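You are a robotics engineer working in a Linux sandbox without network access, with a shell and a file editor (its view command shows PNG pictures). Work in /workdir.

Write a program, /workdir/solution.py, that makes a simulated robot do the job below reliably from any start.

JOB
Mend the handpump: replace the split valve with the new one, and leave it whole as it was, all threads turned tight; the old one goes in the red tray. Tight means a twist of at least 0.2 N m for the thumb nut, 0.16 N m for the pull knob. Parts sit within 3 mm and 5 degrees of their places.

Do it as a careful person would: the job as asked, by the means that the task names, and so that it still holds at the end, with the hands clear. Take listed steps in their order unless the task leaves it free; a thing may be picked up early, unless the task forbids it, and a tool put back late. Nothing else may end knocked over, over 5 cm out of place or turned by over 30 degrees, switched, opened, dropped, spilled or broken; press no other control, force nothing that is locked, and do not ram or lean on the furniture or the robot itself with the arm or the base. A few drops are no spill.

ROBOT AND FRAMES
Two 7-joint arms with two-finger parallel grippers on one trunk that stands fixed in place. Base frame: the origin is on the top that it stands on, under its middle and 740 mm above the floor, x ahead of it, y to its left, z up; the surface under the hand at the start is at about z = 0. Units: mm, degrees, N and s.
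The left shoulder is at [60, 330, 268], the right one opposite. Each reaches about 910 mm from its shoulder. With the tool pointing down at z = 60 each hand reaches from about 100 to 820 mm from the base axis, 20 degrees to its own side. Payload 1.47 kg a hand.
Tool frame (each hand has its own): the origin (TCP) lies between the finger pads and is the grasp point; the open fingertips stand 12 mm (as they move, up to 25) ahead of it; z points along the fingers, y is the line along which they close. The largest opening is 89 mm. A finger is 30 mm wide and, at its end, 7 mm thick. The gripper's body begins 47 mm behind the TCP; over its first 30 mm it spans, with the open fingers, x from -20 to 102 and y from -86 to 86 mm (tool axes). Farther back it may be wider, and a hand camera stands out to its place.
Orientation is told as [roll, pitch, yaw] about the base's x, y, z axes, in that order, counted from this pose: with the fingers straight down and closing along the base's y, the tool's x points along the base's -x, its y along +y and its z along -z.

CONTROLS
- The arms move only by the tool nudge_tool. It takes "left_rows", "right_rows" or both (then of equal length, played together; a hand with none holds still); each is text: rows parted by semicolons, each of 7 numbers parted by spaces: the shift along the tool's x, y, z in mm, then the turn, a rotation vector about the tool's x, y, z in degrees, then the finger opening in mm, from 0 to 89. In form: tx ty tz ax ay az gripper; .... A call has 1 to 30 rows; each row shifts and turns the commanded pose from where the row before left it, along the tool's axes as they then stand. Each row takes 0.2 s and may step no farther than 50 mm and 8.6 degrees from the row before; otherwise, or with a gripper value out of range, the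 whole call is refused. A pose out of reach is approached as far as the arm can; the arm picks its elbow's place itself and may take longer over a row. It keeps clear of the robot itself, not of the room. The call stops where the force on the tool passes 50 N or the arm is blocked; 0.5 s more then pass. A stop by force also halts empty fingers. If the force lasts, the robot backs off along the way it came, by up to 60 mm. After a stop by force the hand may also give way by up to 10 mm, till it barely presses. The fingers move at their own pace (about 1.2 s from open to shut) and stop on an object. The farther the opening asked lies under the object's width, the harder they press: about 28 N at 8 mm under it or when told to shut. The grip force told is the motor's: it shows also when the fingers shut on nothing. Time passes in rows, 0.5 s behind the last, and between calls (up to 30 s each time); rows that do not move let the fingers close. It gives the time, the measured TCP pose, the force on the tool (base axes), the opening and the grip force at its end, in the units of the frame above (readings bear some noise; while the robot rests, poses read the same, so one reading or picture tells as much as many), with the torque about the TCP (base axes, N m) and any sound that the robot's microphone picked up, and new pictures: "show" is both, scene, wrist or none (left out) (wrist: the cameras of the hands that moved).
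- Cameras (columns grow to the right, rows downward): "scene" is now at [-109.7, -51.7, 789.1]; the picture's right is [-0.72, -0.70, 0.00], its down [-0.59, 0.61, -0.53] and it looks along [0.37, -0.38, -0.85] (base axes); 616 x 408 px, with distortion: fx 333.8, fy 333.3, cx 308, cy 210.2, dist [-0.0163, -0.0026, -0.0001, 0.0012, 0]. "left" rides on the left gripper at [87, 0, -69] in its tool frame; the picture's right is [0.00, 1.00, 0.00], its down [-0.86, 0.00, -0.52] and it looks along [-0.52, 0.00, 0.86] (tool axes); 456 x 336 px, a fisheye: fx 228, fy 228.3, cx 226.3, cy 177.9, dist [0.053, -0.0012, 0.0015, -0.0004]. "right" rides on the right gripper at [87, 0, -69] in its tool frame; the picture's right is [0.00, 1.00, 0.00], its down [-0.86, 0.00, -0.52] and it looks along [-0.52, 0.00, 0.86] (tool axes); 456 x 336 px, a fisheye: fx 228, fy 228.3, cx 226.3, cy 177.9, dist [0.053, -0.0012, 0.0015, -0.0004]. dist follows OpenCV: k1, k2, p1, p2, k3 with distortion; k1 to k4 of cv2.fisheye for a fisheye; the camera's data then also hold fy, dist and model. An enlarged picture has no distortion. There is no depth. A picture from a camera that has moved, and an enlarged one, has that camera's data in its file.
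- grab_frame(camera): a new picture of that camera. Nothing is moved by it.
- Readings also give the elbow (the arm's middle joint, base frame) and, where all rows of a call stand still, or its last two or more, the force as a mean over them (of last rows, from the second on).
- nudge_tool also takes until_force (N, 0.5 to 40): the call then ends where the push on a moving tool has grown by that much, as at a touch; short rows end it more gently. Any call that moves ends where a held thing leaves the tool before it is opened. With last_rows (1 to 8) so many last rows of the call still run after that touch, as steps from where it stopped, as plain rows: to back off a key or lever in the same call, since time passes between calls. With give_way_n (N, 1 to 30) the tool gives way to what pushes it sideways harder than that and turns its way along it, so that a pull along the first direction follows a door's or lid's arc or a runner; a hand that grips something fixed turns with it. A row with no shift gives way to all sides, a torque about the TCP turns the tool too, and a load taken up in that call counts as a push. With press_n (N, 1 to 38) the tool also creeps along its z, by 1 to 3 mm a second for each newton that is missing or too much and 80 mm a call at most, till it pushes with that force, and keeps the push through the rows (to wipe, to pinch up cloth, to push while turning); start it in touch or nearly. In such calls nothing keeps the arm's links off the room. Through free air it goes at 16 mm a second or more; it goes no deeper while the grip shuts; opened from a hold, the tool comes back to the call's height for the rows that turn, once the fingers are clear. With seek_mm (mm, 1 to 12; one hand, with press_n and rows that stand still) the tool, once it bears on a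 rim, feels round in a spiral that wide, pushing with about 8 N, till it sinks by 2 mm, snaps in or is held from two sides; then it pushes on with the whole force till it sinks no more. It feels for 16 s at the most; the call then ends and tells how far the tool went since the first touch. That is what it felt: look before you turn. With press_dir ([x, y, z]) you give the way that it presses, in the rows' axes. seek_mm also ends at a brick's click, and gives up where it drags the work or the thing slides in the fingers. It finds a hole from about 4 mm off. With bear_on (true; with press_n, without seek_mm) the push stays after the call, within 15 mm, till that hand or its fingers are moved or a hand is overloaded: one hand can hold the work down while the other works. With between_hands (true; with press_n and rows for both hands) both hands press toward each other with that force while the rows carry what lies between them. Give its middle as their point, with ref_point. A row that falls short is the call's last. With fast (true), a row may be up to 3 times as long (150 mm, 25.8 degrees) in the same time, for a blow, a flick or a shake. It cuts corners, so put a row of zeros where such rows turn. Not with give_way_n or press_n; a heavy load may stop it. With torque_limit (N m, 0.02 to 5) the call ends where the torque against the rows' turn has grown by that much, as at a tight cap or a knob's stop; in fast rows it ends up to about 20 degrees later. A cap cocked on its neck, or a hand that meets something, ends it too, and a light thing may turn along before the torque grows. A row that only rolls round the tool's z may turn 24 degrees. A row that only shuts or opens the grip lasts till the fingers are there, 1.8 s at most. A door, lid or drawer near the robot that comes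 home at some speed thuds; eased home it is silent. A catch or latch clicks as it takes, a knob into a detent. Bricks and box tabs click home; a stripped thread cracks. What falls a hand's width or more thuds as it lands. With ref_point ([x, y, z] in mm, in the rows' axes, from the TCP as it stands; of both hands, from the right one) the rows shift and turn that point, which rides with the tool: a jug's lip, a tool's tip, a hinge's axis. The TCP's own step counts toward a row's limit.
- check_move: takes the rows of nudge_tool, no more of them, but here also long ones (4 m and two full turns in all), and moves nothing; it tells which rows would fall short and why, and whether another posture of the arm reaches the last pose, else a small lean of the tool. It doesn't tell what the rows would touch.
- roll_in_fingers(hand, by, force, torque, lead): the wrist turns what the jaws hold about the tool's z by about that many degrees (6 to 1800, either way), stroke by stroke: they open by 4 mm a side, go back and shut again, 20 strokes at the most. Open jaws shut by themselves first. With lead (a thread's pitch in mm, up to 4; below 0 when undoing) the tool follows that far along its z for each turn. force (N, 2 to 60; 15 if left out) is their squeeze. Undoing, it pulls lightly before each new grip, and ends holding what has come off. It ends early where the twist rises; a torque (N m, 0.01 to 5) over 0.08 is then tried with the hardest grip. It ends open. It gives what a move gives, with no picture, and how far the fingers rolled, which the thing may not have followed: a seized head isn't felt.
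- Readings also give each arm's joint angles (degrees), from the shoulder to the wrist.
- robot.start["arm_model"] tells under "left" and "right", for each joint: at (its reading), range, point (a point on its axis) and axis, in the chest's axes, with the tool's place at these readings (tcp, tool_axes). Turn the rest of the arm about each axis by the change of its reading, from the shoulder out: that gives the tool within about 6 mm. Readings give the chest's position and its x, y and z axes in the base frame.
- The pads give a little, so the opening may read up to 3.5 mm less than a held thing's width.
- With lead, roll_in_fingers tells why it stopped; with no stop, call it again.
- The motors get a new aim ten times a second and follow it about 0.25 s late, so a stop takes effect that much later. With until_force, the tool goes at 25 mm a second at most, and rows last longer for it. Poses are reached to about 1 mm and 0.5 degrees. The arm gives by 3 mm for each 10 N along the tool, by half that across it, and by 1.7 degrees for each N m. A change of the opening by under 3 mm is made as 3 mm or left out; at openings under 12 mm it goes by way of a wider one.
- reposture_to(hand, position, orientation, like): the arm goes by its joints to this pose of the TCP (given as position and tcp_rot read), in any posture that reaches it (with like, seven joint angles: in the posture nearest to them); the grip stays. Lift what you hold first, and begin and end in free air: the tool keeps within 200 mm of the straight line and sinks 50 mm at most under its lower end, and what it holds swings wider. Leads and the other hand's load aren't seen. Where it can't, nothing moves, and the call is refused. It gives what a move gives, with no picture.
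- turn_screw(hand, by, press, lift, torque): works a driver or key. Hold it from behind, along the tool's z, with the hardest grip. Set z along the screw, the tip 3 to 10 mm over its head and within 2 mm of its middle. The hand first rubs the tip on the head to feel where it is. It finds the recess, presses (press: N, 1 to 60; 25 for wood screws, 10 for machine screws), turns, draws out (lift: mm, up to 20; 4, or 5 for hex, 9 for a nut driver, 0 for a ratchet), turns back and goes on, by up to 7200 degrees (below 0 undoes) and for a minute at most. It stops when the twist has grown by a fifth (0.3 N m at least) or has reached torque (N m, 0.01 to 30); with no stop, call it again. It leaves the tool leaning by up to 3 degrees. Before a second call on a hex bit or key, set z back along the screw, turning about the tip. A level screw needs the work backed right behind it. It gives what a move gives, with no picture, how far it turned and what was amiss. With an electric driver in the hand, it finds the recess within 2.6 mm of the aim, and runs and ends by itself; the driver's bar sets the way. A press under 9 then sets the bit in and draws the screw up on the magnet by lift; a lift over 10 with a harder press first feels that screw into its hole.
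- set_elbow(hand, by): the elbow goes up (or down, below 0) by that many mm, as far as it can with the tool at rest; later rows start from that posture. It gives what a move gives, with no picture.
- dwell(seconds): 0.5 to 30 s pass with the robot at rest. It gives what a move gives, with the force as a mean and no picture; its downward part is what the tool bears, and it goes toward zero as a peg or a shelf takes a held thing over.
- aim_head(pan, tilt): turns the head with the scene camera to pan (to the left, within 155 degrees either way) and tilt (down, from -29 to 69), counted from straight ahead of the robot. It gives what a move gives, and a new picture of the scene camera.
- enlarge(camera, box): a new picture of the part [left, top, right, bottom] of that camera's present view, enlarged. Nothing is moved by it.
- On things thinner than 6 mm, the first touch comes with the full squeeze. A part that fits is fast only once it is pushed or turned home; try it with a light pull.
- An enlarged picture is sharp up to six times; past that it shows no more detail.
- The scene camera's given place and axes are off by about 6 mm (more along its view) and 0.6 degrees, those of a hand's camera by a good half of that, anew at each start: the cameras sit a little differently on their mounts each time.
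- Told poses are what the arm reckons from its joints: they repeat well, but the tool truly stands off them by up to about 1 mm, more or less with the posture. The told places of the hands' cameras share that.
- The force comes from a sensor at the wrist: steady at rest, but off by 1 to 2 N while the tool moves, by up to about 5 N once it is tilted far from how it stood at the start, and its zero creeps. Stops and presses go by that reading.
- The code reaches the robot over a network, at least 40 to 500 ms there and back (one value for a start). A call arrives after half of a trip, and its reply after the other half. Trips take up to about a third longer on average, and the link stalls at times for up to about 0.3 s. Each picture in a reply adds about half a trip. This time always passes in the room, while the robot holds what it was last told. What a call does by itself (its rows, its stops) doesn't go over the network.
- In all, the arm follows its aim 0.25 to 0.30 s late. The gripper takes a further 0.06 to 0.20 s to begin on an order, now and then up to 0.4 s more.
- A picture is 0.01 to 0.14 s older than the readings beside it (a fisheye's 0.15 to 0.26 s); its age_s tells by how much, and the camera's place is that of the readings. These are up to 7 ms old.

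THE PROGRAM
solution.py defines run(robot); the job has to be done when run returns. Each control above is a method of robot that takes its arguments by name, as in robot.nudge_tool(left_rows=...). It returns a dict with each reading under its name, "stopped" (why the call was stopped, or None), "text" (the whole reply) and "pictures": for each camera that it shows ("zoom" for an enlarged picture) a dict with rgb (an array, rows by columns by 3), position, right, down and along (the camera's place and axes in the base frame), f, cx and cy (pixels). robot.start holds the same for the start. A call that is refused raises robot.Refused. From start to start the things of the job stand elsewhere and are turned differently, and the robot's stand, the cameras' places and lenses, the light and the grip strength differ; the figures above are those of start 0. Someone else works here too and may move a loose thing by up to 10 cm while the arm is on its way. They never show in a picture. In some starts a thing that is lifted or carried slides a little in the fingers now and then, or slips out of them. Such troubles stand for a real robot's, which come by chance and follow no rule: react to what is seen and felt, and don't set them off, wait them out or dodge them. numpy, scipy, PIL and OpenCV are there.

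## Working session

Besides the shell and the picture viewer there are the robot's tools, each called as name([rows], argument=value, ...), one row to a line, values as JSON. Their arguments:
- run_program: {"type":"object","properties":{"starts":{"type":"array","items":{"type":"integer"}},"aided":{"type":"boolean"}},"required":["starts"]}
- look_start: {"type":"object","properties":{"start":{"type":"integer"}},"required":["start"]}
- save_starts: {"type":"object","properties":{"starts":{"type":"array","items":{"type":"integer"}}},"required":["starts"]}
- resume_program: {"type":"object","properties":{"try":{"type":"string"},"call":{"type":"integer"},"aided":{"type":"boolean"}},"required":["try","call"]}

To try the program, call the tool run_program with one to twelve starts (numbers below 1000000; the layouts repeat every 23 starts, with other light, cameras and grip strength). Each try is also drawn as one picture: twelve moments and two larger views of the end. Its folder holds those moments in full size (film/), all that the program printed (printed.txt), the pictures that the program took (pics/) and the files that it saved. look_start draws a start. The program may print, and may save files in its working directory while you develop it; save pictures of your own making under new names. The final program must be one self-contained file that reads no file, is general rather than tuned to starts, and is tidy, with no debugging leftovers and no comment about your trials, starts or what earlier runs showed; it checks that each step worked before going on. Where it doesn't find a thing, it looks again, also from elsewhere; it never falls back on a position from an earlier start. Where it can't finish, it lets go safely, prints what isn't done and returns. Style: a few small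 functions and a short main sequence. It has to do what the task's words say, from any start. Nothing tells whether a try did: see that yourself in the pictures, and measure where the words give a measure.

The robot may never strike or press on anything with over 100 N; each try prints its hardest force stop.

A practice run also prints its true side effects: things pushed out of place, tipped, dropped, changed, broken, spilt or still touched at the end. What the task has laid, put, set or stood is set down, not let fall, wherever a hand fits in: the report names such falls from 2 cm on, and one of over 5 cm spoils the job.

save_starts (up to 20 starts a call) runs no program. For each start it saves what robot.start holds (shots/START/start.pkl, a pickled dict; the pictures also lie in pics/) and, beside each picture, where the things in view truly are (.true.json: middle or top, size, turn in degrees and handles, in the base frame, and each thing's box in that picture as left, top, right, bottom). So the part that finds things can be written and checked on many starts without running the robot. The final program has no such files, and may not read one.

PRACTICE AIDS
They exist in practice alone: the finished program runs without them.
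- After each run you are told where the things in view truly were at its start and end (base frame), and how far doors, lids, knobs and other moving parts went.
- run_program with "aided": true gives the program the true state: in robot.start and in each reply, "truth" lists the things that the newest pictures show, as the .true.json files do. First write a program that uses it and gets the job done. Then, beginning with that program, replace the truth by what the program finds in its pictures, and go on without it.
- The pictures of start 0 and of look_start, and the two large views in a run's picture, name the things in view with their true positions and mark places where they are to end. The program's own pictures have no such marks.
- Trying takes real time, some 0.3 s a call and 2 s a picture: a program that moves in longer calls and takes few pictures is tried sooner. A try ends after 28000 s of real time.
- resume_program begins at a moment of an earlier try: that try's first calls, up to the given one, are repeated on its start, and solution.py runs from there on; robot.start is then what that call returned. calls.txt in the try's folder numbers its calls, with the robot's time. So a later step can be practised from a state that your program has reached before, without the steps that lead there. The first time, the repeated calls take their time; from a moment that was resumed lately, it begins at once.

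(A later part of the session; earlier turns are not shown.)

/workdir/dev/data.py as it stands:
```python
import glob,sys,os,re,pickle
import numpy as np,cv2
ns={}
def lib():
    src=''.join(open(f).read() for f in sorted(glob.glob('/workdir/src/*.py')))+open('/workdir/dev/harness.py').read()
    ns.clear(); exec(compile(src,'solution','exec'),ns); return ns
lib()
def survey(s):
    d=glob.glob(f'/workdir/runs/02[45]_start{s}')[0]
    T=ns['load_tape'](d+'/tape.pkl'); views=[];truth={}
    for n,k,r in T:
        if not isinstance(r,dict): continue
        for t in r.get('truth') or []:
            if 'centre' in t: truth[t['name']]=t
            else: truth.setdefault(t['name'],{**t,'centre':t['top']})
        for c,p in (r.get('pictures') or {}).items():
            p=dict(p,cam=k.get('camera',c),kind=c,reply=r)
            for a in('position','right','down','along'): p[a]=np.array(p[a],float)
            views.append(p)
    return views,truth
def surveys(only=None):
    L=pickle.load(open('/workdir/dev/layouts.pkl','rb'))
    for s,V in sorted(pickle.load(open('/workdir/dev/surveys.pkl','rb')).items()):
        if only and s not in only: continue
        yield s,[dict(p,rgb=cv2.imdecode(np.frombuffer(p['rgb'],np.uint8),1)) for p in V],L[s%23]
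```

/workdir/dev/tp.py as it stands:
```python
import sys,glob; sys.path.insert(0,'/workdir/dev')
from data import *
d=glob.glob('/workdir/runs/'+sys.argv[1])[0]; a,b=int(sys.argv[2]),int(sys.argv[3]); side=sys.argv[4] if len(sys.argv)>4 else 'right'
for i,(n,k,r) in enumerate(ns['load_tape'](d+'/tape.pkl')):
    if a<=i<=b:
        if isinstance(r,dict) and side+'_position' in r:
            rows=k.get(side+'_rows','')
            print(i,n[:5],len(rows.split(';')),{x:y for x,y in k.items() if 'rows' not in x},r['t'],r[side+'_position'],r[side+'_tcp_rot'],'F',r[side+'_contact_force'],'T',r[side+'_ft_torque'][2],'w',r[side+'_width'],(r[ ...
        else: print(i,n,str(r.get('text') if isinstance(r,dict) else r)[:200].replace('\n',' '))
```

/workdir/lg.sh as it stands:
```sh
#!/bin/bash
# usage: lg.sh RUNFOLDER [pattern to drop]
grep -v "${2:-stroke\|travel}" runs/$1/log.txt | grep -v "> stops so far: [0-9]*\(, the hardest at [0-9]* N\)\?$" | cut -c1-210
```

run_program(starts=[116,117,118,119,120,121,122,123,124,125,126,132])

```text
start 116: the program ran to its end; ended at 1441 s after 765 calls; force stops 0; side effects: none; picture: runs/050_start116/film.png
truly, at the start (base frame, mm): new valve middle [369.0, -388.0, 10.0], turned -61.0 degrees; pump barrel middle [247.0, -276.0, 62.0], turned -45.0 degrees; spout head middle [232.0, -291.0, 111.0], turned -45.0 degrees; red gasket middle [247.0, -276.0, 136.0], turned -45.0 degrees; guide plate middle [247.0, -276.0, 151.0], turned -45.0 degrees; thumb nut middle [211.0, -239.0, 155.0], turned -45.0 degrees; thumb nut middle [284.0, -313.0, 155.0], turned -45.0 degrees; pull knob middle [247.0, -276.0, 197.0], turned -45.0 degrees; red tray top [245.0, -476.0, 4.0], turned -92.0 degrees; leaflet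 middle [286.0, -74.0, 133.0], turned -45.0 degrees; red tray middle [245.0, -476.0, 12.0], turned -92.0 degrees
truly, at the end (base frame, mm): new valve middle [248.0, -276.0, 34.0], turned -47.0 degrees; pump barrel middle [249.0, -276.0, 62.0], turned -44.0 degrees; spout head middle [232.0, -291.0, 111.0], turned -45.0 degrees; red gasket middle [248.0, -275.0, 136.0], turned -45.0 degrees; guide plate middle [248.0, -275.0, 151.0], turned -45.0 degrees; thumb nut middle [211.0, -239.0, 155.0], turned -21.0 degrees; thumb nut middle [284.0, -313.0, 155.0], turned -42.0 degrees; pull knob middle [248.0, -275.0, 197.0], turned -46.0 degrees; split valve middle [246.0, -475.0, 14.0], turned -7.0 degrees; red tray top [245.0, -476.0, 4.0], turned -92.0 degrees; leaflet middle [286.0, -74.0, 133.0], turned -45.0 degrees
The pump is mended.
sim 1441 real 1415 calls 766

start 117: the program ran to its end; ended at 1415 s after 758 calls; force stops 0; side effects: none; picture: runs/050_start117/film.png
truly, at the start (base frame, mm): new valve middle [230.0, -87.0, 10.0], turned 90.0 degrees; pump barrel middle [180.0, 30.0, 62.0], turned -90.0 degrees; spout head middle [158.0, 30.0, 111.0], turned -90.0 degrees; red gasket middle [180.0, 30.0, 136.0], turned -90.0 degrees; guide plate middle [180.0, 30.0, 151.0], turned -90.0 degrees; thumb nut middle [180.0, 82.0, 155.0], turned -90.0 degrees; thumb nut middle [180.0, -22.0, 155.0], turned -90.0 degrees; pull knob middle [180.0, 30.0, 197.0], turned -90.0 degrees; red tray top [111.0, -170.0, 4.0], turned -10.0 degrees; leaflet middle [445.0, 280.0, 133.0], turned -83.0 degrees
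truly, at the end (base frame, mm): new valve middle [180.0, 30.0, 34.0], turned -89.0 degrees; pump barrel middle [180.0, 31.0, 62.0], turned -90.0 degrees; spout head middle [159.0, 30.0, 111.0], turned -90.0 degrees; red gasket middle [181.0, 30.0, 136.0], turned -89.0 degrees; guide plate middle [181.0, 30.0, 151.0], turned -90.0 degrees; thumb nut middle [180.0, 82.0, 155.0], turned -30.0 degrees; thumb nut middle [180.0, -22.0, 155.0], turned -84.0 degrees; pull knob middle [181.0, 30.0, 197.0], turned -91.0 degrees; split valve middle [112.0, -175.0, 14.0], turned -49.0 degrees; red tray top [111.0, -170.0, 4.0], turned -10.0 degrees; end wall middle [128.0, 651.0, 53.0], turned -90.0 degrees; feeder tub middle [6.0, 620.0, 47.0], turned 0.0 degrees; yellow front wall middle [192.0, 697.0, 53.0], turned -180.0 degrees; white long wall middle [192.0, 739.0, 53.0], turned -180.0 degrees; entrance gate middle [2.0, 760.0, 32.0], turned -90.0 degrees; queen excluder middle [108.0, 528.0, 54.0], turned 0.0 degrees
The pump is mended.
sim 1415 real 1403 calls 759

start 118: the program ran to its end; ended at 1588 s after 745 calls; force stops 0; side effects: none; picture: runs/050_start118/film.png
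truly, at the start (base frame, mm): new valve middle [450.0, 71.0, 10.0], turned -32.0 degrees; pump barrel middle [134.0, -35.0, 62.0], turned 45.0 degrees; spout head middle [150.0, -51.0, 111.0], turned 45.0 degrees; red gasket middle [134.0, -35.0, 136.0], turned 45.0 degrees; guide plate middle [134.0, -35.0, 151.0], turned 45.0 degrees; thumb nut middle [98.0, -72.0, 155.0], turned 45.0 degrees; thumb nut middle [171.0, 1.0, 155.0], turned 45.0 degrees; pull knob middle [134.0, -35.0, 197.0], turned 45.0 degrees; red tray top [308.0, 83.0, 4.0], turned -45.0 degrees
truly, at the end (base frame, mm): new valve middle [135.0, -35.0, 34.0], turned 44.0 degrees; pump barrel middle [135.0, -35.0, 62.0], turned 45.0 degrees; spout head middle [150.0, -50.0, 111.0], turned 45.0 degrees; guide plate middle [134.0, -35.0, 151.0], turned 45.0 degrees; thumb nut middle [98.0, -72.0, 155.0], turned 90.0 degrees; thumb nut middle [171.0, 1.0, 155.0], turned 25.0 degrees; pull knob middle [134.0, -35.0, 197.0], turned 45.0 degrees; split valve middle [309.0, 85.0, 14.0], turned 28.0 degrees; red tray top [308.0, 84.0, 4.0], turned -45.0 degrees
The pump is mended.
sim 1587 real 1516 calls 746

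start 119: the program ran to its end; ended at 1530 s after 820 calls; force stops 0; side effects: none; picture: runs/050_start119/film.png
truly, at the start (base frame, mm): new valve middle [212.0, -429.0, 10.0], turned -165.0 degrees; pump barrel middle [247.0, -276.0, 62.0], turned -45.0 degrees; spout head middle [232.0, -291.0, 111.0], turned -45.0 degrees; red gasket middle [247.0, -276.0, 136.0], turned -45.0 degrees; guide plate middle [247.0, -276.0, 151.0], turned -45.0 degrees; thumb nut middle [211.0, -239.0, 155.0], turned -45.0 degrees; thumb nut middle [284.0, -313.0, 155.0], turned -45.0 degrees; pull knob middle [247.0, -276.0, 197.0], turned -45.0 degrees; red tray top [397.0, -409.0, 4.0], turned 180.0 degrees; leaflet middle [296.0, -47.0, 133.0], turned -42.0 degrees; red tray middle [397.0, -409.0, 12.0], turned 180.0 degrees
truly, at the end (base frame, mm): new valve middle [248.0, -276.0, 34.0], turned -45.0 degrees; pump barrel middle [248.0, -276.0, 62.0], turned -45.0 degrees; spout head middle [233.0, -291.0, 111.0], turned -45.0 degrees; red gasket middle [248.0, -275.0, 136.0], turned -45.0 degrees; guide plate middle [248.0, -275.0, 151.0], turned -45.0 degrees; thumb nut middle [211.0, -239.0, 155.0], turned 38.0 degrees; thumb nut middle [284.0, -313.0, 155.0], turned -75.0 degrees; pull knob middle [248.0, -276.0, 197.0], turned -45.0 degrees; split valve middle [397.0, -409.0, 14.0], turned -73.0 degrees; red tray top [397.0, -409.0, 4.0], turned -180.0 degrees; leaflet middle [296.0, -47.0, 133.0], turned -42.0 degrees
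put in the new valve: the valve is held the wrong way round
The pump is mended.
sim 1530 real 1521 calls 821

start 120: the program ran to its end; ended at 1687 s after 802 calls; force stops 0; side effects: none; picture: runs/050_start120/film.png
truly, at the start (base frame, mm): new valve middle [278.0, -328.0, 10.0], turned -148.0 degrees; pump barrel middle [177.0, -205.0, 62.0], turned -45.0 degrees; spout head middle [161.0, -220.0, 111.0], turned -45.0 degrees; red gasket middle [177.0, -205.0, 136.0], turned -45.0 degrees; guide plate middle [177.0, -205.0, 151.0], turned -45.0 degrees; thumb nut middle [140.0, -168.0, 155.0], turned -45.0 degrees; thumb nut middle [214.0, -242.0, 155.0], turned -45.0 degrees; pull knob middle [177.0, -205.0, 197.0], turned -45.0 degrees; red tray top [248.0, -537.0, 4.0], turned 123.0 degrees; leaflet middle [230.0, 43.0, 133.0], turned -36.0 degrees
truly, at the end (base frame, mm): new valve middle [176.0, -205.0, 34.0], turned -44.0 degrees; pump barrel middle [177.0, -204.0, 62.0], turned -45.0 degrees; spout head middle [162.0, -220.0, 111.0], turned -45.0 degrees; red gasket middle [178.0, -205.0, 136.0], turned -45.0 degrees; guide plate middle [177.0, -205.0, 151.0], turned -45.0 degrees; thumb nut middle [140.0, -168.0, 155.0], turned -9.0 degrees; thumb nut middle [214.0, -242.0, 155.0], turned -58.0 degrees; pull knob middle [178.0, -205.0, 197.0], turned -46.0 degrees; split valve middle [248.0, -536.0, 14.0], turned 173.0 degrees; red tray top [248.0, -537.0, 4.0], turned 123.0 degrees; leaflet middle [230.0, 43.0, 133.0], turned -36.0 degrees
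The pump is mended.
sim 1686 real 1637 calls 803

start 121: the program ran to its end; ended at 1453 s after 801 calls; force stops 0; side effects: none; picture: runs/050_start121/film.png
truly, at the start (base frame, mm): new valve middle [434.0, 7.0, 10.0], turned 126.0 degrees; pump barrel middle [64.0, -106.0, 62.0], turned 45.0 degrees; spout head middle [79.0, -121.0, 111.0], turned 45.0 degrees; red gasket middle [64.0, -106.0, 136.0], turned 45.0 degrees; guide plate middle [64.0, -106.0, 151.0], turned 45.0 degrees; thumb nut middle [27.0, -143.0, 155.0], turned 45.0 degrees; thumb nut middle [100.0, -69.0, 155.0], turned 45.0 degrees; pull knob middle [64.0, -106.0, 197.0], turned 45.0 degrees; red tray top [238.0, 29.0, 4.0], turned 118.0 degrees
truly, at the end (base frame, mm): new valve middle [63.0, -106.0, 34.0], turned 44.0 degrees; pump barrel middle [63.0, -106.0, 62.0], turned 42.0 degrees; spout head middle [78.0, -121.0, 111.0], turned 45.0 degrees; guide plate middle [63.0, -106.0, 151.0], turned 45.0 degrees; thumb nut middle [27.0, -143.0, 155.0], turned 92.0 degrees; thumb nut middle [100.0, -69.0, 155.0], turned 58.0 degrees; pull knob middle [63.0, -106.0, 197.0], turned 45.0 degrees; split valve middle [238.0, 29.0, 14.0], turned 47.0 degrees; red tray top [238.0, 29.0, 4.0], turned 118.0 degrees
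The pump is mended.
sim 1453 real 1459 calls 802

start 122: the program ran to its end; ended at 1788 s after 829 calls; force stops 0; side effects: none; picture: runs/050_start122/film.png
truly, at the start (base frame, mm): new valve middle [367.0, -513.0, 10.0], turned -99.0 degrees; pump barrel middle [177.0, -205.0, 62.0], turned -45.0 degrees; pump plunger middle [177.0, -205.0, 115.0], turned -45.0 degrees; spout head middle [161.0, -220.0, 111.0], turned -45.0 degrees; red gasket middle [177.0, -205.0, 136.0], turned -45.0 degrees; guide plate middle [177.0, -205.0, 151.0], turned -45.0 degrees; thumb nut middle [140.0, -168.0, 155.0], turned -45.0 degrees; thumb nut middle [214.0, -242.0, 155.0], turned -45.0 degrees; pull knob middle [177.0, -205.0, 197.0], turned -45.0 degrees; red tray top [295.0, -370.0, 4.0], turned -139.0 degrees; leaflet middle [219.0, 40.0, 133.0], turned -43.0 degrees; red tray middle [295.0, -370.0, 12.0], turned -139.0 degrees
truly, at the end (base frame, mm): new valve middle [177.0, -205.0, 34.0], turned -46.0 degrees; pump barrel middle [177.0, -205.0, 62.0], turned -40.0 degrees; spout head middle [162.0, -220.0, 111.0], turned -45.0 degrees; red gasket middle [177.0, -205.0, 136.0], turned -45.0 degrees; guide plate middle [177.0, -204.0, 151.0], turned -45.0 degrees; thumb nut middle [140.0, -168.0, 155.0], turned -105.0 degrees; thumb nut middle [214.0, -242.0, 155.0], turned -24.0 degrees; pull knob middle [177.0, -205.0, 197.0], turned -45.0 degrees; split valve middle [294.0, -369.0, 14.0], turned -147.0 degrees; red tray top [295.0, -370.0, 4.0], turned -139.0 degrees; leaflet middle [219.0, 40.0, 133.0], turned -43.0 degrees
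take off the second nut: the arm was stopped: stopped in row 19 (right hand): the held thing left the tool; the commanded pose is now the measured one
lift off the head: the arm was stopped: stopped in row 15 (right hand): the held thing left the tool; the commanded pose is now the measured one
The pump is mended.
sim 1788 real 1749 calls 830

start 123: the program ran to its end; ended at 1527 s after 804 calls; force stops 0; side effects: none; picture: runs/050_start123/film.png
truly, at the start (base frame, mm): new valve middle [243.0, -522.0, 10.0], turned -153.0 degrees; pump barrel middle [247.0, -276.0, 62.0], turned -45.0 degrees; spout head middle [232.0, -291.0, 111.0], turned -45.0 degrees; red gasket middle [247.0, -276.0, 136.0], turned -45.0 degrees; guide plate middle [247.0, -276.0, 151.0], turned -45.0 degrees; thumb nut middle [211.0, -239.0, 155.0], turned -45.0 degrees; thumb nut middle [284.0, -313.0, 155.0], turned -45.0 degrees; pull knob middle [247.0, -276.0, 197.0], turned -45.0 degrees; red tray top [377.0, -441.0, 4.0], turned -143.0 degrees; leaflet middle [287.0, -42.0, 133.0], turned -41.0 degrees
truly, at the end (base frame, mm): new valve middle [248.0, -276.0, 34.0], turned -43.0 degrees; pump barrel middle [248.0, -275.0, 62.0], turned -45.0 degrees; spout head middle [233.0, -291.0, 111.0], turned -45.0 degrees; red gasket middle [248.0, -275.0, 136.0], turned -45.0 degrees; guide plate middle [248.0, -275.0, 151.0], turned -45.0 degrees; thumb nut middle [211.0, -239.0, 155.0], turned -20.0 degrees; thumb nut middle [284.0, -313.0, 155.0], turned -55.0 degrees; pull knob middle [248.0, -276.0, 197.0], turned -45.0 degrees; split valve middle [378.0, -440.0, 14.0], turned -53.0 degrees; red tray top [377.0, -441.0, 4.0], turned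 -143.0 degrees; leaflet middle [287.0, -42.0, 133.0], turned -41.0 degrees
lift off the head: the arm was stopped: stopped in row 12 (right hand): the held thing left the tool; the commanded pose is now the measured one
The pump is mended.
sim 1527 real 1592 calls 805

start 124: the program ran to its end; ended at 1752 s after 781 calls; force stops 0; side effects: none; picture: runs/050_start124/film.png
truly, at the start (base frame, mm): new valve middle [267.0, -523.0, 10.0], turned -179.0 degrees; pump barrel middle [177.0, -205.0, 62.0], turned -45.0 degrees; spout head middle [161.0, -220.0, 111.0], turned -45.0 degrees; red gasket middle [177.0, -205.0, 136.0], turned -45.0 degrees; guide plate middle [177.0, -205.0, 151.0], turned -45.0 degrees; thumb nut middle [140.0, -168.0, 155.0], turned -45.0 degrees; thumb nut middle [214.0, -242.0, 155.0], turned -45.0 degrees; pull knob middle [177.0, -205.0, 197.0], turned -45.0 degrees; red tray top [286.0, -334.0, 4.0], turned -157.0 degrees; leaflet middle [222.0, 43.0, 133.0], turned -48.0 degrees
truly, at the end (base frame, mm): new valve middle [177.0, -204.0, 34.0], turned -45.0 degrees; pump barrel middle [177.0, -204.0, 62.0], turned -44.0 degrees; spout head middle [162.0, -221.0, 111.0], turned -45.0 degrees; red gasket middle [177.0, -205.0, 136.0], turned -45.0 degrees; guide plate middle [177.0, -205.0, 151.0], turned -45.0 degrees; thumb nut middle [140.0, -168.0, 155.0], turned 4.0 degrees; thumb nut middle [214.0, -242.0, 155.0], turned 11.0 degrees; pull knob middle [177.0, -205.0, 197.0], turned -45.0 degrees; split valve middle [286.0, -334.0, 14.0], turned -147.0 degrees; red tray top [286.0, -334.0, 4.0], turned -157.0 degrees; leaflet middle [222.0, 43.0, 133.0], turned -48.0 degrees
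The pump is mended.
sim 1752 real 1726 calls 782

start 125: the program ran to its end; ended at 1605 s after 833 calls; force stops 0; side effects: none; picture: runs/050_start125/film.png
truly, at the start (base frame, mm): new valve middle [221.0, -476.0, 10.0], turned 9.0 degrees; pump barrel middle [247.0, -276.0, 62.0], turned -45.0 degrees; spout head middle [232.0, -291.0, 111.0], turned -45.0 degrees; red gasket middle [247.0, -276.0, 136.0], turned -45.0 degrees; guide plate middle [247.0, -276.0, 151.0], turned -45.0 degrees; thumb nut middle [211.0, -239.0, 155.0], turned -45.0 degrees; thumb nut middle [284.0, -313.0, 155.0], turned -45.0 degrees; pull knob middle [247.0, -276.0, 197.0], turned -45.0 degrees; red tray top [474.0, -474.0, 4.0], turned -45.0 degrees; leaflet middle [252.0, -3.0, 133.0], turned -39.0 degrees; red tray middle [474.0, -474.0, 12.0], turned -45.0 degrees
truly, at the end (base frame, mm): new valve middle [248.0, -275.0, 34.0], turned -47.0 degrees; pump barrel middle [248.0, -275.0, 62.0], turned -45.0 degrees; spout head middle [232.0, -291.0, 111.0], turned -45.0 degrees; red gasket middle [248.0, -275.0, 136.0], turned -45.0 degrees; guide plate middle [248.0, -275.0, 151.0], turned -45.0 degrees; thumb nut middle [211.0, -239.0, 155.0], turned 23.0 degrees; thumb nut middle [284.0, -313.0, 155.0], turned -53.0 degrees; pull knob middle [248.0, -276.0, 197.0], turned -45.0 degrees; split valve middle [473.0, -473.0, 14.0], turned -53.0 degrees; red tray top [474.0, -474.0, 4.0], turned -45.0 degrees; leaflet middle [252.0, -3.0, 133.0], turned -39.0 degrees
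put in the new valve: the arm was stopped: stopped in row 5 (right hand): the held thing left the tool; the commanded pose is now the measured one
The pump is mended.
sim 1605 real 1607 calls 834

start 126: the program ran to its end; ended at 1575 s after 749 calls; force stops 0; side effects: none; picture: runs/050_start126/film.png
truly, at the start (base frame, mm): new valve middle [421.0, 56.0, 10.0], turned -3.0 degrees; pump barrel middle [134.0, -35.0, 62.0], turned 45.0 degrees; pump plunger middle [134.0, -35.0, 115.0], turned 45.0 degrees; spout head middle [150.0, -51.0, 111.0], turned 45.0 degrees; red gasket middle [134.0, -35.0, 136.0], turned 45.0 degrees; guide plate middle [134.0, -35.0, 151.0], turned 45.0 degrees; thumb nut middle [98.0, -72.0, 155.0], turned 45.0 degrees; thumb nut middle [171.0, 1.0, 155.0], turned 45.0 degrees; pull knob middle [134.0, -35.0, 197.0], turned 45.0 degrees; red tray top [262.0, 96.0, 4.0], turned -163.0 degrees; red tray middle [262.0, 96.0, 12.0], turned -163.0 degrees
truly, at the end (base frame, mm): new valve middle [134.0, -34.0, 34.0], turned 45.0 degrees; pump barrel middle [134.0, -34.0, 62.0], turned 45.0 degrees; spout head middle [149.0, -50.0, 111.0], turned 45.0 degrees; guide plate middle [134.0, -35.0, 151.0], turned 45.0 degrees; thumb nut middle [98.0, -72.0, 155.0], turned -31.0 degrees; thumb nut middle [171.0, 1.0, 155.0], turned 39.0 degrees; pull knob middle [135.0, -35.0, 197.0], turned 45.0 degrees; split valve middle [262.0, 95.0, 14.0], turned 67.0 degrees; red tray top [262.0, 96.0, 4.0], turned -163.0 degrees; leaflet middle [-203.0, 23.0, 133.0], turned 44.0 degrees
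The pump is mended.
sim 1575 real 1555 calls 750

start 132: the program ran to its end; ended at 3069 s after 1323 calls; force stops 0; side effects: none; picture: runs/050_start132/film.png
truly, at the start (base frame, mm): new valve middle [180.0, -224.0, 10.0], turned -152.0 degrees; pump barrel middle [64.0, -177.0, 62.0], turned 45.0 degrees; spout head middle [79.0, -192.0, 111.0], turned 45.0 degrees; red gasket middle [64.0, -177.0, 136.0], turned 45.0 degrees; guide plate middle [64.0, -177.0, 151.0], turned 45.0 degrees; thumb nut middle [27.0, -214.0, 155.0], turned 45.0 degrees; thumb nut middle [100.0, -140.0, 155.0], turned 45.0 degrees; pull knob middle [64.0, -177.0, 197.0], turned 45.0 degrees; red tray top [185.0, -52.0, 4.0], turned 148.0 degrees
truly, at the end (base frame, mm): new valve middle [63.0, -177.0, 34.0], turned 45.0 degrees; pump barrel middle [64.0, -176.0, 62.0], turned 45.0 degrees; spout head middle [79.0, -192.0, 111.0], turned 45.0 degrees; guide plate middle [63.0, -176.0, 151.0], turned 45.0 degrees; thumb nut middle [27.0, -214.0, 155.0], turned 62.0 degrees; thumb nut middle [100.0, -140.0, 155.0], turned 38.0 degrees; pull knob middle [64.0, -176.0, 197.0], turned 44.0 degrees; split valve middle [186.0, -50.0, 14.0], turned 6.0 degrees; red tray top [185.0, -52.0, 4.0], turned 148.0 degrees; leaflet middle [-266.0, -147.0, 133.0], turned 34.0 degrees
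put in the new valve: the valve is held the wrong way round
tighten the second nut: the second thumb nut does not get tight in its place
The pump is mended.
sim 3069 real 3712 calls 1324
```

```bash
cd /workdir; ./lg.sh 050_start132 'travel\|rings' | awk '/gauge/{g++} g>=3' | grep -v "stroke" | cut -c1-170 | tail -60; echo; grep -n "stroke" runs/050_start132/log.txt | tail -100 | awk 'NR%4==0' | cut -c1-150
```

```text
1463.7 #670  gauge second thumb nut 7.7 188.3
1872.0 #831   feel 184.1 3 True 190.0 F [ 0.  -0.7  0.6]
1877.1 #834  gauge second thumb nut 1.5 188.3
1963.4 #869   feel 184.1 3 True 188.5 F [ 0.3 -0.8  0.5]
1968.6 #872  gauge second thumb nut 0.1 188.3
1988.2 #881 locate first thumb nut [288.3  53.    0. ]
2008.6 #893 took first thumb nut [ 288.7   53.1   46.3 -160.     0. ] w 24.8 shift -0.37 F [ 0.3 -0.3 -0.8]
2026.3 #900   feel 180.5 4 True 186.5 F [ 0.7 -0.4  0.3]
2026.3 #900 let go first thumb nut [ 100.8 -140.2  186.5 -134.8    0. ] dz 1.0 w 24.8 F [ 0.7 -0.4  0.3] phi -33 J [-62.  -9. 168.]
2041.4 #910   feel 183.5 3 True 195.5 F [ 0.3 -0.1  0.2]
2046.7 #913  gauge first thumb nut 7.8 187.7
2176.4 #963   feel 183.5 3 True 189.9 F [ 0.2 -0.6  0.3]
2181.6 #966  gauge first thumb nut 2.2 187.7
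2227.6 #985   feel 183.5 3 True 188.1 F [ 0.2 -0.6  0.4]
2232.9 #988  gauge first thumb nut 0.4 187.7
2247.6 #995   feel 183.5 3 True 188.5 F [ 0.3 -0.4 -0.2]
2252.8 #998  gauge first thumb nut 0.7 187.7
2267.0 #1004  wind (0.12, 8) False 0.04 -164.6
2278.7 #1010  wind (0.12, 8) False 0.0 -119.9
2289.2 #1016  wind (0.12, 8) False 0.03 -103.1
2295.2 #1019  wind (0.12, 8) True 0.15 -96.6
2321.7 #1033   feel 184.1 3 True 188.8 F [ 0.3 -0.4  0.3]
2326.8 #1036  gauge second thumb nut 0.4 188.3
2793.9 #1191   feel 184.1 3 True 188.5 F [ 0.5 -0.5  0.4]
2799.2 #1194  gauge second thumb nut 0.1 188.3
2828.4 #1206  wind (0.3, 8) False 0.14 -105.5
2844.9 #1214  wind (0.3, 8) False 0.11 -104.8
2855.2 #1220  wind (0.3, 8) False 0.06 -105.0
2871.8 #1228  wind (0.3, 8) False 0.1 -104.5
2895.0 #1238  wind (0.3, 8) False 0.13 -105.4
2930.5 #1252  wind (0.3, 8) False 0.18 -104.0
2947.4 #1260  wind (0.3, 8) False 0.13 -104.9
2957.8 #1266  wind (0.3, 8) False 0.22 -105.1
2968.0 #1272  wind (0.3, 8) False 0.15 -104.4
2974.3 #1275  wind (0.3, 8) True 0.31 -98.3
3000.4 #1289   feel 183.5 3 True 188.1 F [ 0.3 -0.5  0.2]
3005.6 #1292  gauge first thumb nut 0.4 187.7
3013.7 #1295  wind (0.3, 8) True 0.35 -121.9
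3043.3 #1311   feel 184.1 3 True 188.7 F [ 0.4 -0.4  0.7]
3048.4 #1314  gauge second thumb nut 0.2 188.3
3060.8 #1319  wind (0.3, 8) True 0.3 -97.9

389:2333.3 #1038   stroke -1 147.3 yaw -11 F [ 0.5 -1.2  2.5] T 0.04 w 25.2 
393:2359.3 #1046   stroke -1 147.0 yaw -11 F [ 0.6 -2.3  3.4] T 0.07 w 23.6 
397:2383.9 #1054   stroke -1 146.7 yaw -11 F [-1.9  1.3  2.4] T 0.04 w 23.6 
401:2409.0 #1062   stroke -1 146.4 yaw -11 F [ 0.6 -0.1  0.4] T 0.06 w 23.6 
405:2434.4 #1070   stroke -1 146.1 yaw -12 F [ 1.8 -0.6  2.3] T -0.16 w 23.6 
409:2458.7 #1078   stroke -1 145.8 yaw -12 F [ 0.9 -0.9  3. ] T -0.06 w 23.6 
413:2483.9 #1086   stroke -1 145.5 yaw -12 F [ 0.4 -0.3  2.7] T -0.11 w 23.6 
417:2509.2 #1094   stroke -1 145.1 yaw -13 F [-3.1  2.5  0.5] T -0.17 w 23.6 
421:2533.8 #1102   stroke -1 145.0 yaw -12 F [ 1.5 -0.6  2.7] T -0.12 w 24.0 
425:2559.1 #1110   stroke -1 145.0 yaw -13 F [ 1.1 -0.4  3. ] T -0.12 w 24.0 
429:2583.7 #1118   stroke -1 145.0 yaw -13 F [1.1 0.3 2.6] T -0.11 w 24.0 
433:2608.3 #1126   stroke -1 145.0 yaw -13 F [-1.9  1.2  1.4] T -0.14 w 24.0 
437:2632.5 #1134   stroke -1 145.0 yaw -13 F [ 0.7 -0.1  2.8] T -0.11 w 24.0 
441:2657.5 #1142   stroke -1 145.0 yaw -13 F [ 1.3 -0.4  2.7] T -0.12 w 24.0 
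445:2682.2 #1150   stroke -1 145.0 yaw -14 F [-2.6  1.8  2.5] T -0.27 w 24.0 
449:2706.7 #1158   stroke -1 145.0 yaw -13 F [ 0.2 -0.1  0.4] T -0.12 w 24.0 
453:2731.1 #1166   stroke -1 145.0 yaw -14 F [ 0.4 -0.6  2.5] T -0.11 w 24.0 
457:2756.0 #1174   stroke -1 145.0 yaw -14 F [0.2 0.5 0.2] T -0.11 w 24.0 
463:2805.0 #1196   stroke -1 147.0 yaw -11 F [ 1.2 -0.1  2.6] T -0.04 w 24.5 
468:2834.6 #1208   stroke -1 146.8 yaw -11 F [ 1.2 -0.4  2.6] T -0.04 w 24.8 
474:2866.5 #1224   stroke -1 146.7 yaw 11 F [ 0.8 -0.3  0. ] T -0.18 w 24.8 STOP
480:2901.3 #1240   stroke -1 146.5 yaw -11 F [ 0.1 -0.4  0.1] T -0.01 w 25.2 
484:2925.2 #1248   stroke -1 146.2 yaw 11 F [ 0.8 -0.4  0. ] T -0.09 w 24.5 STOP
491:2962.7 #1268   stroke -1 146.2 yaw 11 F [-0.3 -0.3  0.4] T -0.07 w 24.5 STOP
504:3059.5 #1318   stroke -1 147.1 yaw 11 F [ 0.4 -0.4  0.5] T -0.06 w 23.6 STOP
```

```bash
cd /workdir; ./lg.sh 050_start122 'travel\|rings\|stroke\|feel\|bears\|tuck' | cut -c1-190 | head -60; grep -c "leant\|blocked" runs/050*/log.txt | tr '\n' ' '; echo; grep -H "SEEK" runs/050*/log.txt; for d in runs/050*; do echo $d $(grep -o "J \[.*\]" $d/log.txt | tr -d 'J[]' | awk 'NF==7{if($3<m)m=$3; if($3>M)M=$3; if($2<n)n=$2}END{print "J3",m,M,"J2",n}'); done
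```

```text
  49.2 #26 rest left [398.6 207.  429.8 160.    0. ]
  74.4 #64 pump right [ 177.3 -205.8    0. ] 315.0 mount [ 2.6  2.7 -1.5  0.2 -0.1 -0.1] [([180], 0), ([0], 0), ([-90], 0), ([-33, -147, 33, 147], 0), ([-33, -147], -3)]
 100.4 #72 locate new valve [ 367.5 -514.     0. ]
 130.6 #87  gauge first thumb nut 0.0 188.3
 288.6 #147 took first thumb nut [ 213.9 -241.3  208.1  174.8    0. ] w 23.7 shift 0.12 F [ 0.2  0.3 -0.9]
 308.4 #153 let go first thumb nut [ 420.6 -260.7   32.2 -179.9    0. ] dz 1.2 w 23.7 F [-0.5  0.4  0.2] phi -11 J [  4.   3. 150.]
 344.8 #169  gauge second thumb nut 0.0 188.2
 499.0 #227 took second thumb nut [ 140.6 -167.7  208.5   -4.8    0. ] w 25.2 shift -0.27 F [-0.1  0.5 -0.5]
 513.5 #231    > heard: thud / stopped in row 19 (right hand): the held thing left the tool; the commanded pose is now the measured one
 527.2 #240 locate second thumb nut [ 491.8 -212.     0. ]
 548.1 #252 took second thumb nut [ 491.9 -212.2   46.5  -44.9    0. ] w 23.7 shift -0.21 F [ 0.   0.3 -0.9]
 558.4 #257 let go second thumb nut [ 492.4 -211.4   30.7 -149.8    0. ] dz -0.3 w 23.7 F [-0.4  0.   0.3] phi 15 J [ 17. -15. 133.]
 565.7 #261 felt [ 176.9 -205.     0. ] -45.1 [-0.41  0.81  0.  ]
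 596.0 #275    > stopped in row 15 (right hand): the held thing left the tool; the commanded pose is now the measured one
 596.0 #275 !! pick_up the arm was stopped: stopped in row 15 (right hand): the held thing left the tool; the commanded pose is now the measured one
 606.0 #283 locate head [ 177.  -204.3   43. ]
 632.4 #297 took head [ 176.5 -206.1  350.5 -135.1    0. ] w 39.2 shift -0.27 F [ 0.2  0.4 -8. ]
 659.4 #305 let go head [ 540.3  -91.4  166.7 -135.1    0. ] dz 1.7 w 39.2 F [ 0.1  0.1 -7.5] phi 18 J [ 16. -10. 107.]
 696.8 #322 took barrel [ 177.2 -204.   120.   -78.     0. ] w 52.2 shift 0.2 F [ 0.2  0.1 -2.6]
 726.5 #332 let go barrel [ 588.2 -285.5   76.7  180.     0. ] dz 0.7 w 52.2 F [-0.2  0.  -2. ] phi -5 J [ 28. -36. 112.]
 768.5 #350 took split valve [ 177.  -204.9   75.2  -78.1   -3. ] w 15.5 shift 0.16 F [ 0.6  0.4 -0.5]
 777.9 #357 patch tray [ 294.8 -369.6    0. ] 40 []
 795.6 #363 let go split valve [ 294.5 -369.4   39.8  179.9   -3. ] dz 4.8 w 15.5 F [0.  0.  0.2] phi 9 J [-24. -41. 172.]
 806.2 #372 patch tray [ 294.9 -369.7    0. ] 40 []
 826.2 #381 locate new valve [ 367.3 -513.1    0. ]
 841.8 #390 took new valve [ 368.1 -513.2   51.4  115.    -3. ] w 15.5 shift -0.42 F [ 0.   0.2 -0.8]
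 870.2 #400 let go new valve [ 176.9 -205.    59.3  167.9   -3. ] dz 0.3 w 15.5 F [0.3 0.3 1. ] phi -59 J [-78. -67. 181.]
 888.8 #409 locate new valve [ 177.4 -205.1   24. ]
 914.2 #421 locate barrel [ 588.1 -285.7    0. ]
 930.4 #431 took barrel [ 587.8 -285.8   90.9  179.9    0. ] w 52.2 shift 0.49 F [-0.2  0.2 -2.5]
 963.9 #443 let go barrel [ 176.9 -204.9  105.   -78.2    0. ] dz 1.0 w 51.4 F [ 0.3  0.6 -2. ] phi 55 J [-72. -35. 180.]
 984.9 #455 locate head [541.3 -90.1   0. ]
1006.4 #469 took head [ 541.1  -89.8  184.6 -135.1    0. ] w 39.2 shift 0.56 F [ 0.5  0.1 -8.4]
1051.6 #498  thread_head True [-0.79 -1.9 ]
1073.0 #508  wind (0.24, 60) True 0.28 -143.3
1074.1 #509 let go head [ 177.8 -204.3  208.  -135.8    0. ] dz 0.0 w 39.2 F [-0.4  0.4  2.8] phi -3 J [-68.   1. 166.]
1097.5 #520 locate second thumb nut [ 493.5 -211.1    0. ]
1112.5 #529 took second thumb nut [ 493.1 -211.2   46.  -150.     0. ] w 23.7 shift 0.54 F [ 0.4  0.7 -0.7]
1135.0 #538 let go second thumb nut [ 139.5 -167.8  185.4  -45.4    0. ] dz -0.1 w 23.7 F [0.7 0.2 0.5] phi 71 J [-66.  -1. 169.]
1155.0 #551  gauge second thumb nut 7.3 188.2
1285.2 #604  gauge second thumb nut 1.8 188.2
1328.2 #622  gauge second thumb nut 0.1 188.2
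1350.5 #631 locate first thumb nut [ 420.4 -260.2    0. ]
1369.7 #643 took first thumb nut [ 420.1 -260.3   46.8  140.3    0. ] w 23.7 shift -0.21 F [ 0.2 -0.2 -0.6]
1390.2 #652 let go first thumb nut [ 213.2 -241.6  185.   134.8    0. ] dz -0.5 w 23.7 F [0.8 0.3 1. ] phi -75 J [-68.   4. 170.]
1407.7 #663  gauge first thumb nut 7.2 188.3
1538.5 #716  gauge first thumb nut 1.5 188.3
1578.5 #735  gauge first thumb nut 0.5 188.3
1600.8 #748  gauge first thumb nut 0.2 188.3
1631.9 #758  wind (0.12, 8) False 0.1 95.5
1638.2 #761  wind (0.12, 8) True 0.22 171.9
1671.1 #778  gauge second thumb nut 0.3 188.2
1691.5 #785  wind (0.3, 8) True 0.34 -32.8
1725.4 #802  gauge first thumb nut -0.1 188.3
1740.9 #807  wind (0.3, 8) True 0.33 171.7
1770.6 #821  gauge second thumb nut -0.1 188.2
1779.7 #825  wind (0.3, 8) True 0.37 -39.2
runs/050_start116/log.txt:0 runs/050_start117/log.txt:0 runs/050_start118/log.txt:0 runs/050_start119/log.txt:0 runs/050_start120/log.txt:0 runs/050_start121/log.txt:0 runs/050_start122/log.txt:0 runs/050_start123/log.txt:0 runs/050_start124/log.txt:0 runs/050_start125/log.txt:0 runs/050_start126/log.txt:0 runs/050_start132/log.txt:0 
runs/050_start121/log.txt: 689.7 #365  SEEK [  63.9 -106.8   56.9 -167.2    0. ]
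runs/050_start116 J3 -63. 25. J2 -71.
runs/050_start117 J3 -28. 27. J2 -68.
runs/050_start118 J3 -31. 17. J2 -56.
runs/050_start119 J3 -53. 21. J2 -69.
runs/050_start120 J3 -44. 25. J2 -77.
runs/050_start121 J3 -49. 22. J2 -64.
runs/050_start122 J3 -50. 21. J2 -73.
runs/050_start123 J3 -59. 26. J2 -71.
runs/050_start124 J3 -44. 22. J2 -73.
runs/050_start125 J3 -54. 28. J2 -73.
runs/050_start126 J3 -30. 24. J2 -46.
runs/050_start132 J3 -60. 22. J2 -89.
```

```bash
cd /workdir; sed -n '386,400p;460,510p' runs/050_start132/log.txt | grep -v "travel\|rings" | cut -c1-150; echo; python3 dev/tp.py 050_start132 1266 1276 | cut -c1-200;  python3 dev/tp.py 050_start132 1314 1321 | cut -c1-200
```

```text
2321.7 #1033   feel 184.1 3 True 188.8 F [ 0.3 -0.4  0.3]
2326.8 #1036  gauge second thumb nut 0.4 188.3
2333.3 #1038   stroke -1 147.3 yaw -11 F [ 0.5 -1.2  2.5] T 0.04 w 25.2 
2340.6 #1040   stroke -1 147.2 yaw -11 F [ 1.3 -1.1  1.8] T 0.11 w 24.0 
2346.7 #1042   stroke -1 147.2 yaw -11 F [ 0.8 -1.   3.3] T 0.16 w 23.6 
2352.8 #1044   stroke -1 147.1 yaw -11 F [-2.4 -3.   3.2] T 0.13 w 23.6 
2359.3 #1046   stroke -1 147.0 yaw -11 F [ 0.6 -2.3  3.4] T 0.07 w 23.6 
2365.2 #1048   stroke -1 146.9 yaw -11 F [-0.7 -0.3  2.6] T 0.01 w 23.6 
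2371.6 #1050   stroke -1 146.9 yaw -11 F [-2.5  1.6  1.7] T 0.02 w 23.6 
2377.7 #1052   stroke -1 146.8 yaw -11 F [0.3 0.  2.3] T 0.02 w 23.6 
2383.9 #1054   stroke -1 146.7 yaw -11 F [-1.9  1.3  2.4] T 0.04 w 23.6 
2390.2 #1056   stroke -1 146.6 yaw -11 F [0.5 0.1 2.9] T 0.01 w 23.6 
2396.5 #1058   stroke -1 146.6 yaw -11 F [-2.   1.4  1.6] T 0.01 w 23.6 
2402.8 #1060   stroke -1 146.5 yaw -11 F [ 1.  -1.1  2.6] T -0.07 w 23.6 
2774.4 #1180   stroke -1 145.0 yaw -14 F [-0.2 -0.6  0.5] T -0.11 w 24.0 
2793.9 #1191   feel 184.1 3 True 188.5 F [ 0.5 -0.5  0.4]
2799.2 #1194  gauge second thumb nut 0.1 188.3
2805.0 #1196   stroke -1 147.0 yaw -11 F [ 1.2 -0.1  2.6] T -0.04 w 24.5 
2811.3 #1198   stroke -1 146.9 yaw -11 F [3.5 1.7 2.4] T -0.07 w 24.5 
2817.9 #1200   stroke -1 146.9 yaw -11 F [0.8 0.  2.6] T -0.05 w 24.5 
2823.0 #1202   stroke -1 146.9 yaw 9 F [ 0.2 -0.3  0.1] T -0.19 w 25.2 STOP
2828.4 #1206  wind (0.3, 8) False 0.14 -105.5
2834.6 #1208   stroke -1 146.8 yaw -11 F [ 1.2 -0.4  2.6] T -0.04 w 24.8 
2839.5 #1210   stroke -1 146.8 yaw 10 F [ 0.3 -0.5  0.2] T -0.17 w 25.2 STOP
2844.9 #1214  wind (0.3, 8) False 0.11 -104.8
2849.8 #1216   stroke -1 146.8 yaw 10 F [ 0.7 -0.6  0. ] T -0.18 w 25.2 STOP
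2855.2 #1220  wind (0.3, 8) False 0.06 -105.0
2861.7 #1222   stroke -1 146.7 yaw -11 F [ 1.7 -0.1  2.5] T -0.04 w 24.8 
2866.5 #1224   stroke -1 146.7 yaw 11 F [ 0.8 -0.3  0. ] T -0.18 w 24.8 STOP
2871.8 #1228  wind (0.3, 8) False 0.1 -104.5
2878.1 #1230   stroke -1 146.6 yaw -11 F [ 1.5 -0.2  2.4] T -0.01 w 24.8 
2884.1 #1232   stroke -1 146.6 yaw -11 F [ 1.7 -0.3  2.4] T 0.0 w 24.8 
2889.7 #1234   stroke -1 146.6 yaw 10 F [0.2 0.  0. ] T -0.18 w 24.8 STOP
2895.0 #1238  wind (0.3, 8) False 0.13 -105.4
2901.3 #1240   stroke -1 146.5 yaw -11 F [ 0.1 -0.4  0.1] T -0.01 w 25.2 
2907.5 #1242   stroke -1 146.4 yaw -11 F [ 1.3 -0.3  2.6] T 0.02 w 25.2 
2914.0 #1244   stroke -1 146.3 yaw -11 F [ 1.5 -0.1  2.3] T 0.02 w 25.2 
2920.2 #1246   stroke -1 146.2 yaw -11 F [ 0.8 -0.5  2.9] T 0.03 w 25.2 
2925.2 #1248   stroke -1 146.2 yaw 11 F [ 0.8 -0.4  0. ] T -0.09 w 24.5 STOP
2930.5 #1252  wind (0.3, 8) False 0.18 -104.0
2937.0 #1254   stroke -1 146.2 yaw -11 F [2.5 1.1 2.5] T 0.02 w 25.2 
2942.0 #1256   stroke -1 146.2 yaw 10 F [ 0.6 -0.5  0.2] T -0.11 w 24.5 STOP
2947.4 #1260  wind (0.3, 8) False 0.13 -104.9
2952.4 #1262   stroke -1 146.2 yaw 10 F [ 0.4 -0.6  0.4] T -0.09 w 24.5 STOP
2957.8 #1266  wind (0.3, 8) False 0.22 -105.1
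2962.7 #1268   stroke -1 146.2 yaw 11 F [-0.3 -0.3  0.4] T -0.07 w 24.5 STOP
2968.0 #1272  wind (0.3, 8) False 0.15 -104.4
2973.0 #1274   stroke -1 146.2 yaw 11 F [ 0.5 -0.5  0.3] T -0.04 w 24.0 STOP
2974.3 #1275  wind (0.3, 8) True 0.31 -98.3
3000.4 #1289   feel 183.5 3 True 188.1 F [ 0.3 -0.5  0.2]
3005.6 #1292  gauge first thumb nut 0.4 187.7
3012.3 #1294   stroke -1 147.3 yaw 14 F [ 0.  -0.5  1. ] T -0.14 w 23.6 STOP
3013.7 #1295  wind (0.3, 8) True 0.35 -121.9
3043.3 #1311   feel 184.1 3 True 188.7 F [ 0.4 -0.4  0.7]
3048.4 #1314  gauge second thumb nut 0.2 188.3
3054.3 #1316   stroke -1 147.1 yaw -11 F [ 0.  -0.3  0.3] T -0.01 w 25.2 
3059.5 #1318   stroke -1 147.1 yaw 11 F [ 0.4 -0.4  0.5] T -0.06 w 23.6 STOP
3060.8 #1319  wind (0.3, 8) True 0.3 -97.9

1266 nudge 2 {} 2957.8 [27.6, -213.3, 177.7] [-0.1, -2.9, -105.1] F [0.6, -0.3, 0.1] T 0.22 w 25.2 
1267 nudge 8 {} 2961.4 [27.6, -213.3, 177.4] [-0.1, -3.0, -96.9] F [-0.1, -0.1, 0.0] T -0.04 w 24.5 
1268 nudge 6 {'torque_limit': 0.27999999999999997} 2962.7 [27.6, -213.3, 177.3] [-0.1, -3.0, -97.1] F [-0.3, -0.3, 0.4] T -0.07 w 24.5 stopped in row 2 (right hand): the torque grew by the amount aske
1269 nudge 2 {} 2964.1 [27.6, -213.3, 177.3] [-0.1, -3.0, -98.4] F [1.5, -0.4, 0.0] T 0.18 w 24.5 
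1270 nudge 2 {} 2965.4 [27.6, -213.4, 177.3] [-0.1, -3.0, -100.4] F [0.3, -0.3, 0.0] T 0.25 w 24.5 
1271 nudge 2 {} 2966.7 [27.6, -213.4, 177.3] [-0.1, -3.0, -102.5] F [0.5, -0.2, -0.1] T 0.21 w 24.8 
1272 nudge 2 {} 2968.0 [27.6, -213.4, 177.2] [-0.1, -2.9, -104.4] F [1.0, -0.4, -0.1] T 0.15 w 24.8 
1273 nudge 8 {} 2971.7 [27.6, -213.5, 177.8] [-0.2, -2.9, -96.8] F [0.4, -0.1, 0.2] T -0.03 w 24.0 
1274 nudge 6 {'torque_limit': 0.27999999999999997} 2973.0 [27.6, -213.5, 177.7] [-0.1, -2.9, -97.0] F [0.5, -0.5, 0.3] T -0.04 w 24.0 stopped in row 2 (right hand): the torque grew by the amount asked
1275 nudge 2 {} 2974.3 [27.6, -213.5, 177.7] [-0.1, -2.9, -98.3] F [0.7, -0.3, 0.3] T 0.31 w 24.0 
1276 nudge 2 {} 2975.9 [27.6, -213.5, 177.7] [-0.1, -2.9, -99.0] F [0.3, -0.3, 0.1] T -0.09 w 33.2 
1314 nudge 6 {'until_force': 6} 3048.4 [27.6, -213.3, 178.1] [0.1, -2.8, -107.6] F [0.4, -0.3, 0.0] T -0.09 w 32.8 
1315 nudge 8 {} 3051.8 [27.4, -213.2, 178.1] [0.0, -2.9, -96.6] F [-1.5, 0.3, 0.2] T 0.0 w 24.0 
1316 nudge 6 {'torque_limit': 0.27999999999999997} 3054.3 [27.8, -213.2, 177.4] [-0.1, -3.1, -118.6] F [0.0, -0.3, 0.3] T -0.01 w 25.2 
1317 nudge 8 {} 3058.2 [27.6, -213.1, 178.3] [-0.1, -3.1, -96.5] F [0.2, -0.1, -0.2] T -0.04 w 23.6 
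1318 nudge 6 {'torque_limit': 0.27999999999999997} 3059.5 [27.6, -213.2, 178.3] [-0.1, -3.1, -96.7] F [0.4, -0.4, 0.5] T -0.06 w 23.6 stopped in row 2 (right hand): the torque grew by the amount asked
1319 nudge 2 {} 3060.8 [27.6, -213.2, 178.3] [-0.1, -3.1, -97.9] F [0.1, -0.1, 0.5] T 0.3 w 23.6 
1320 nudge 2 {} 3062.4 [27.6, -213.2, 178.2] [-0.1, -3.1, -98.7] F [0.5, -0.2, 0.3] T -0.08 w 33.2 
1321 nudge 2 {} 3063.9 [27.6, -213.2, 178.2] [-0.1, -3.1, -98.7] F [0.5, -0.2, 0.2] T -0.09 w 43.2 
```

```bash
cd /workdir; grep "stroke\|wind\|gauge" runs/049_start109/log.txt | awk '/wind \(0.12/{f=1} f' | cut -c1-150 | head -70
```

```text
1987.0 #1074  wind (0.12, 8) True 0.14 -140.7
2013.3 #1091  gauge second thumb nut 0.2 188.7
2017.4 #1093   stroke -1 147.2 yaw 11 F [0.1 0.7 0.4] T 0.08 w 23.6 STOP
2018.3 #1094  wind (0.3, 8) True 0.3 -98.6
2043.6 #1111  gauge first thumb nut 0.1 188.4
2053.0 #1113   stroke -1 146.9 yaw -27 F [ 0.1  1.1 -0.4] T -0.16 w 23.6 STOP
2054.0 #1114  wind (0.3, 8) True 0.36 -163.1
2080.1 #1131  gauge second thumb nut 0.0 188.7
2084.1 #1133   stroke -1 147.0 yaw 11 F [ 0.3  0.1 -0.5] T 0.05 w 23.6 STOP
2085.0 #1134  wind (0.3, 8) True 0.3 -98.6
```

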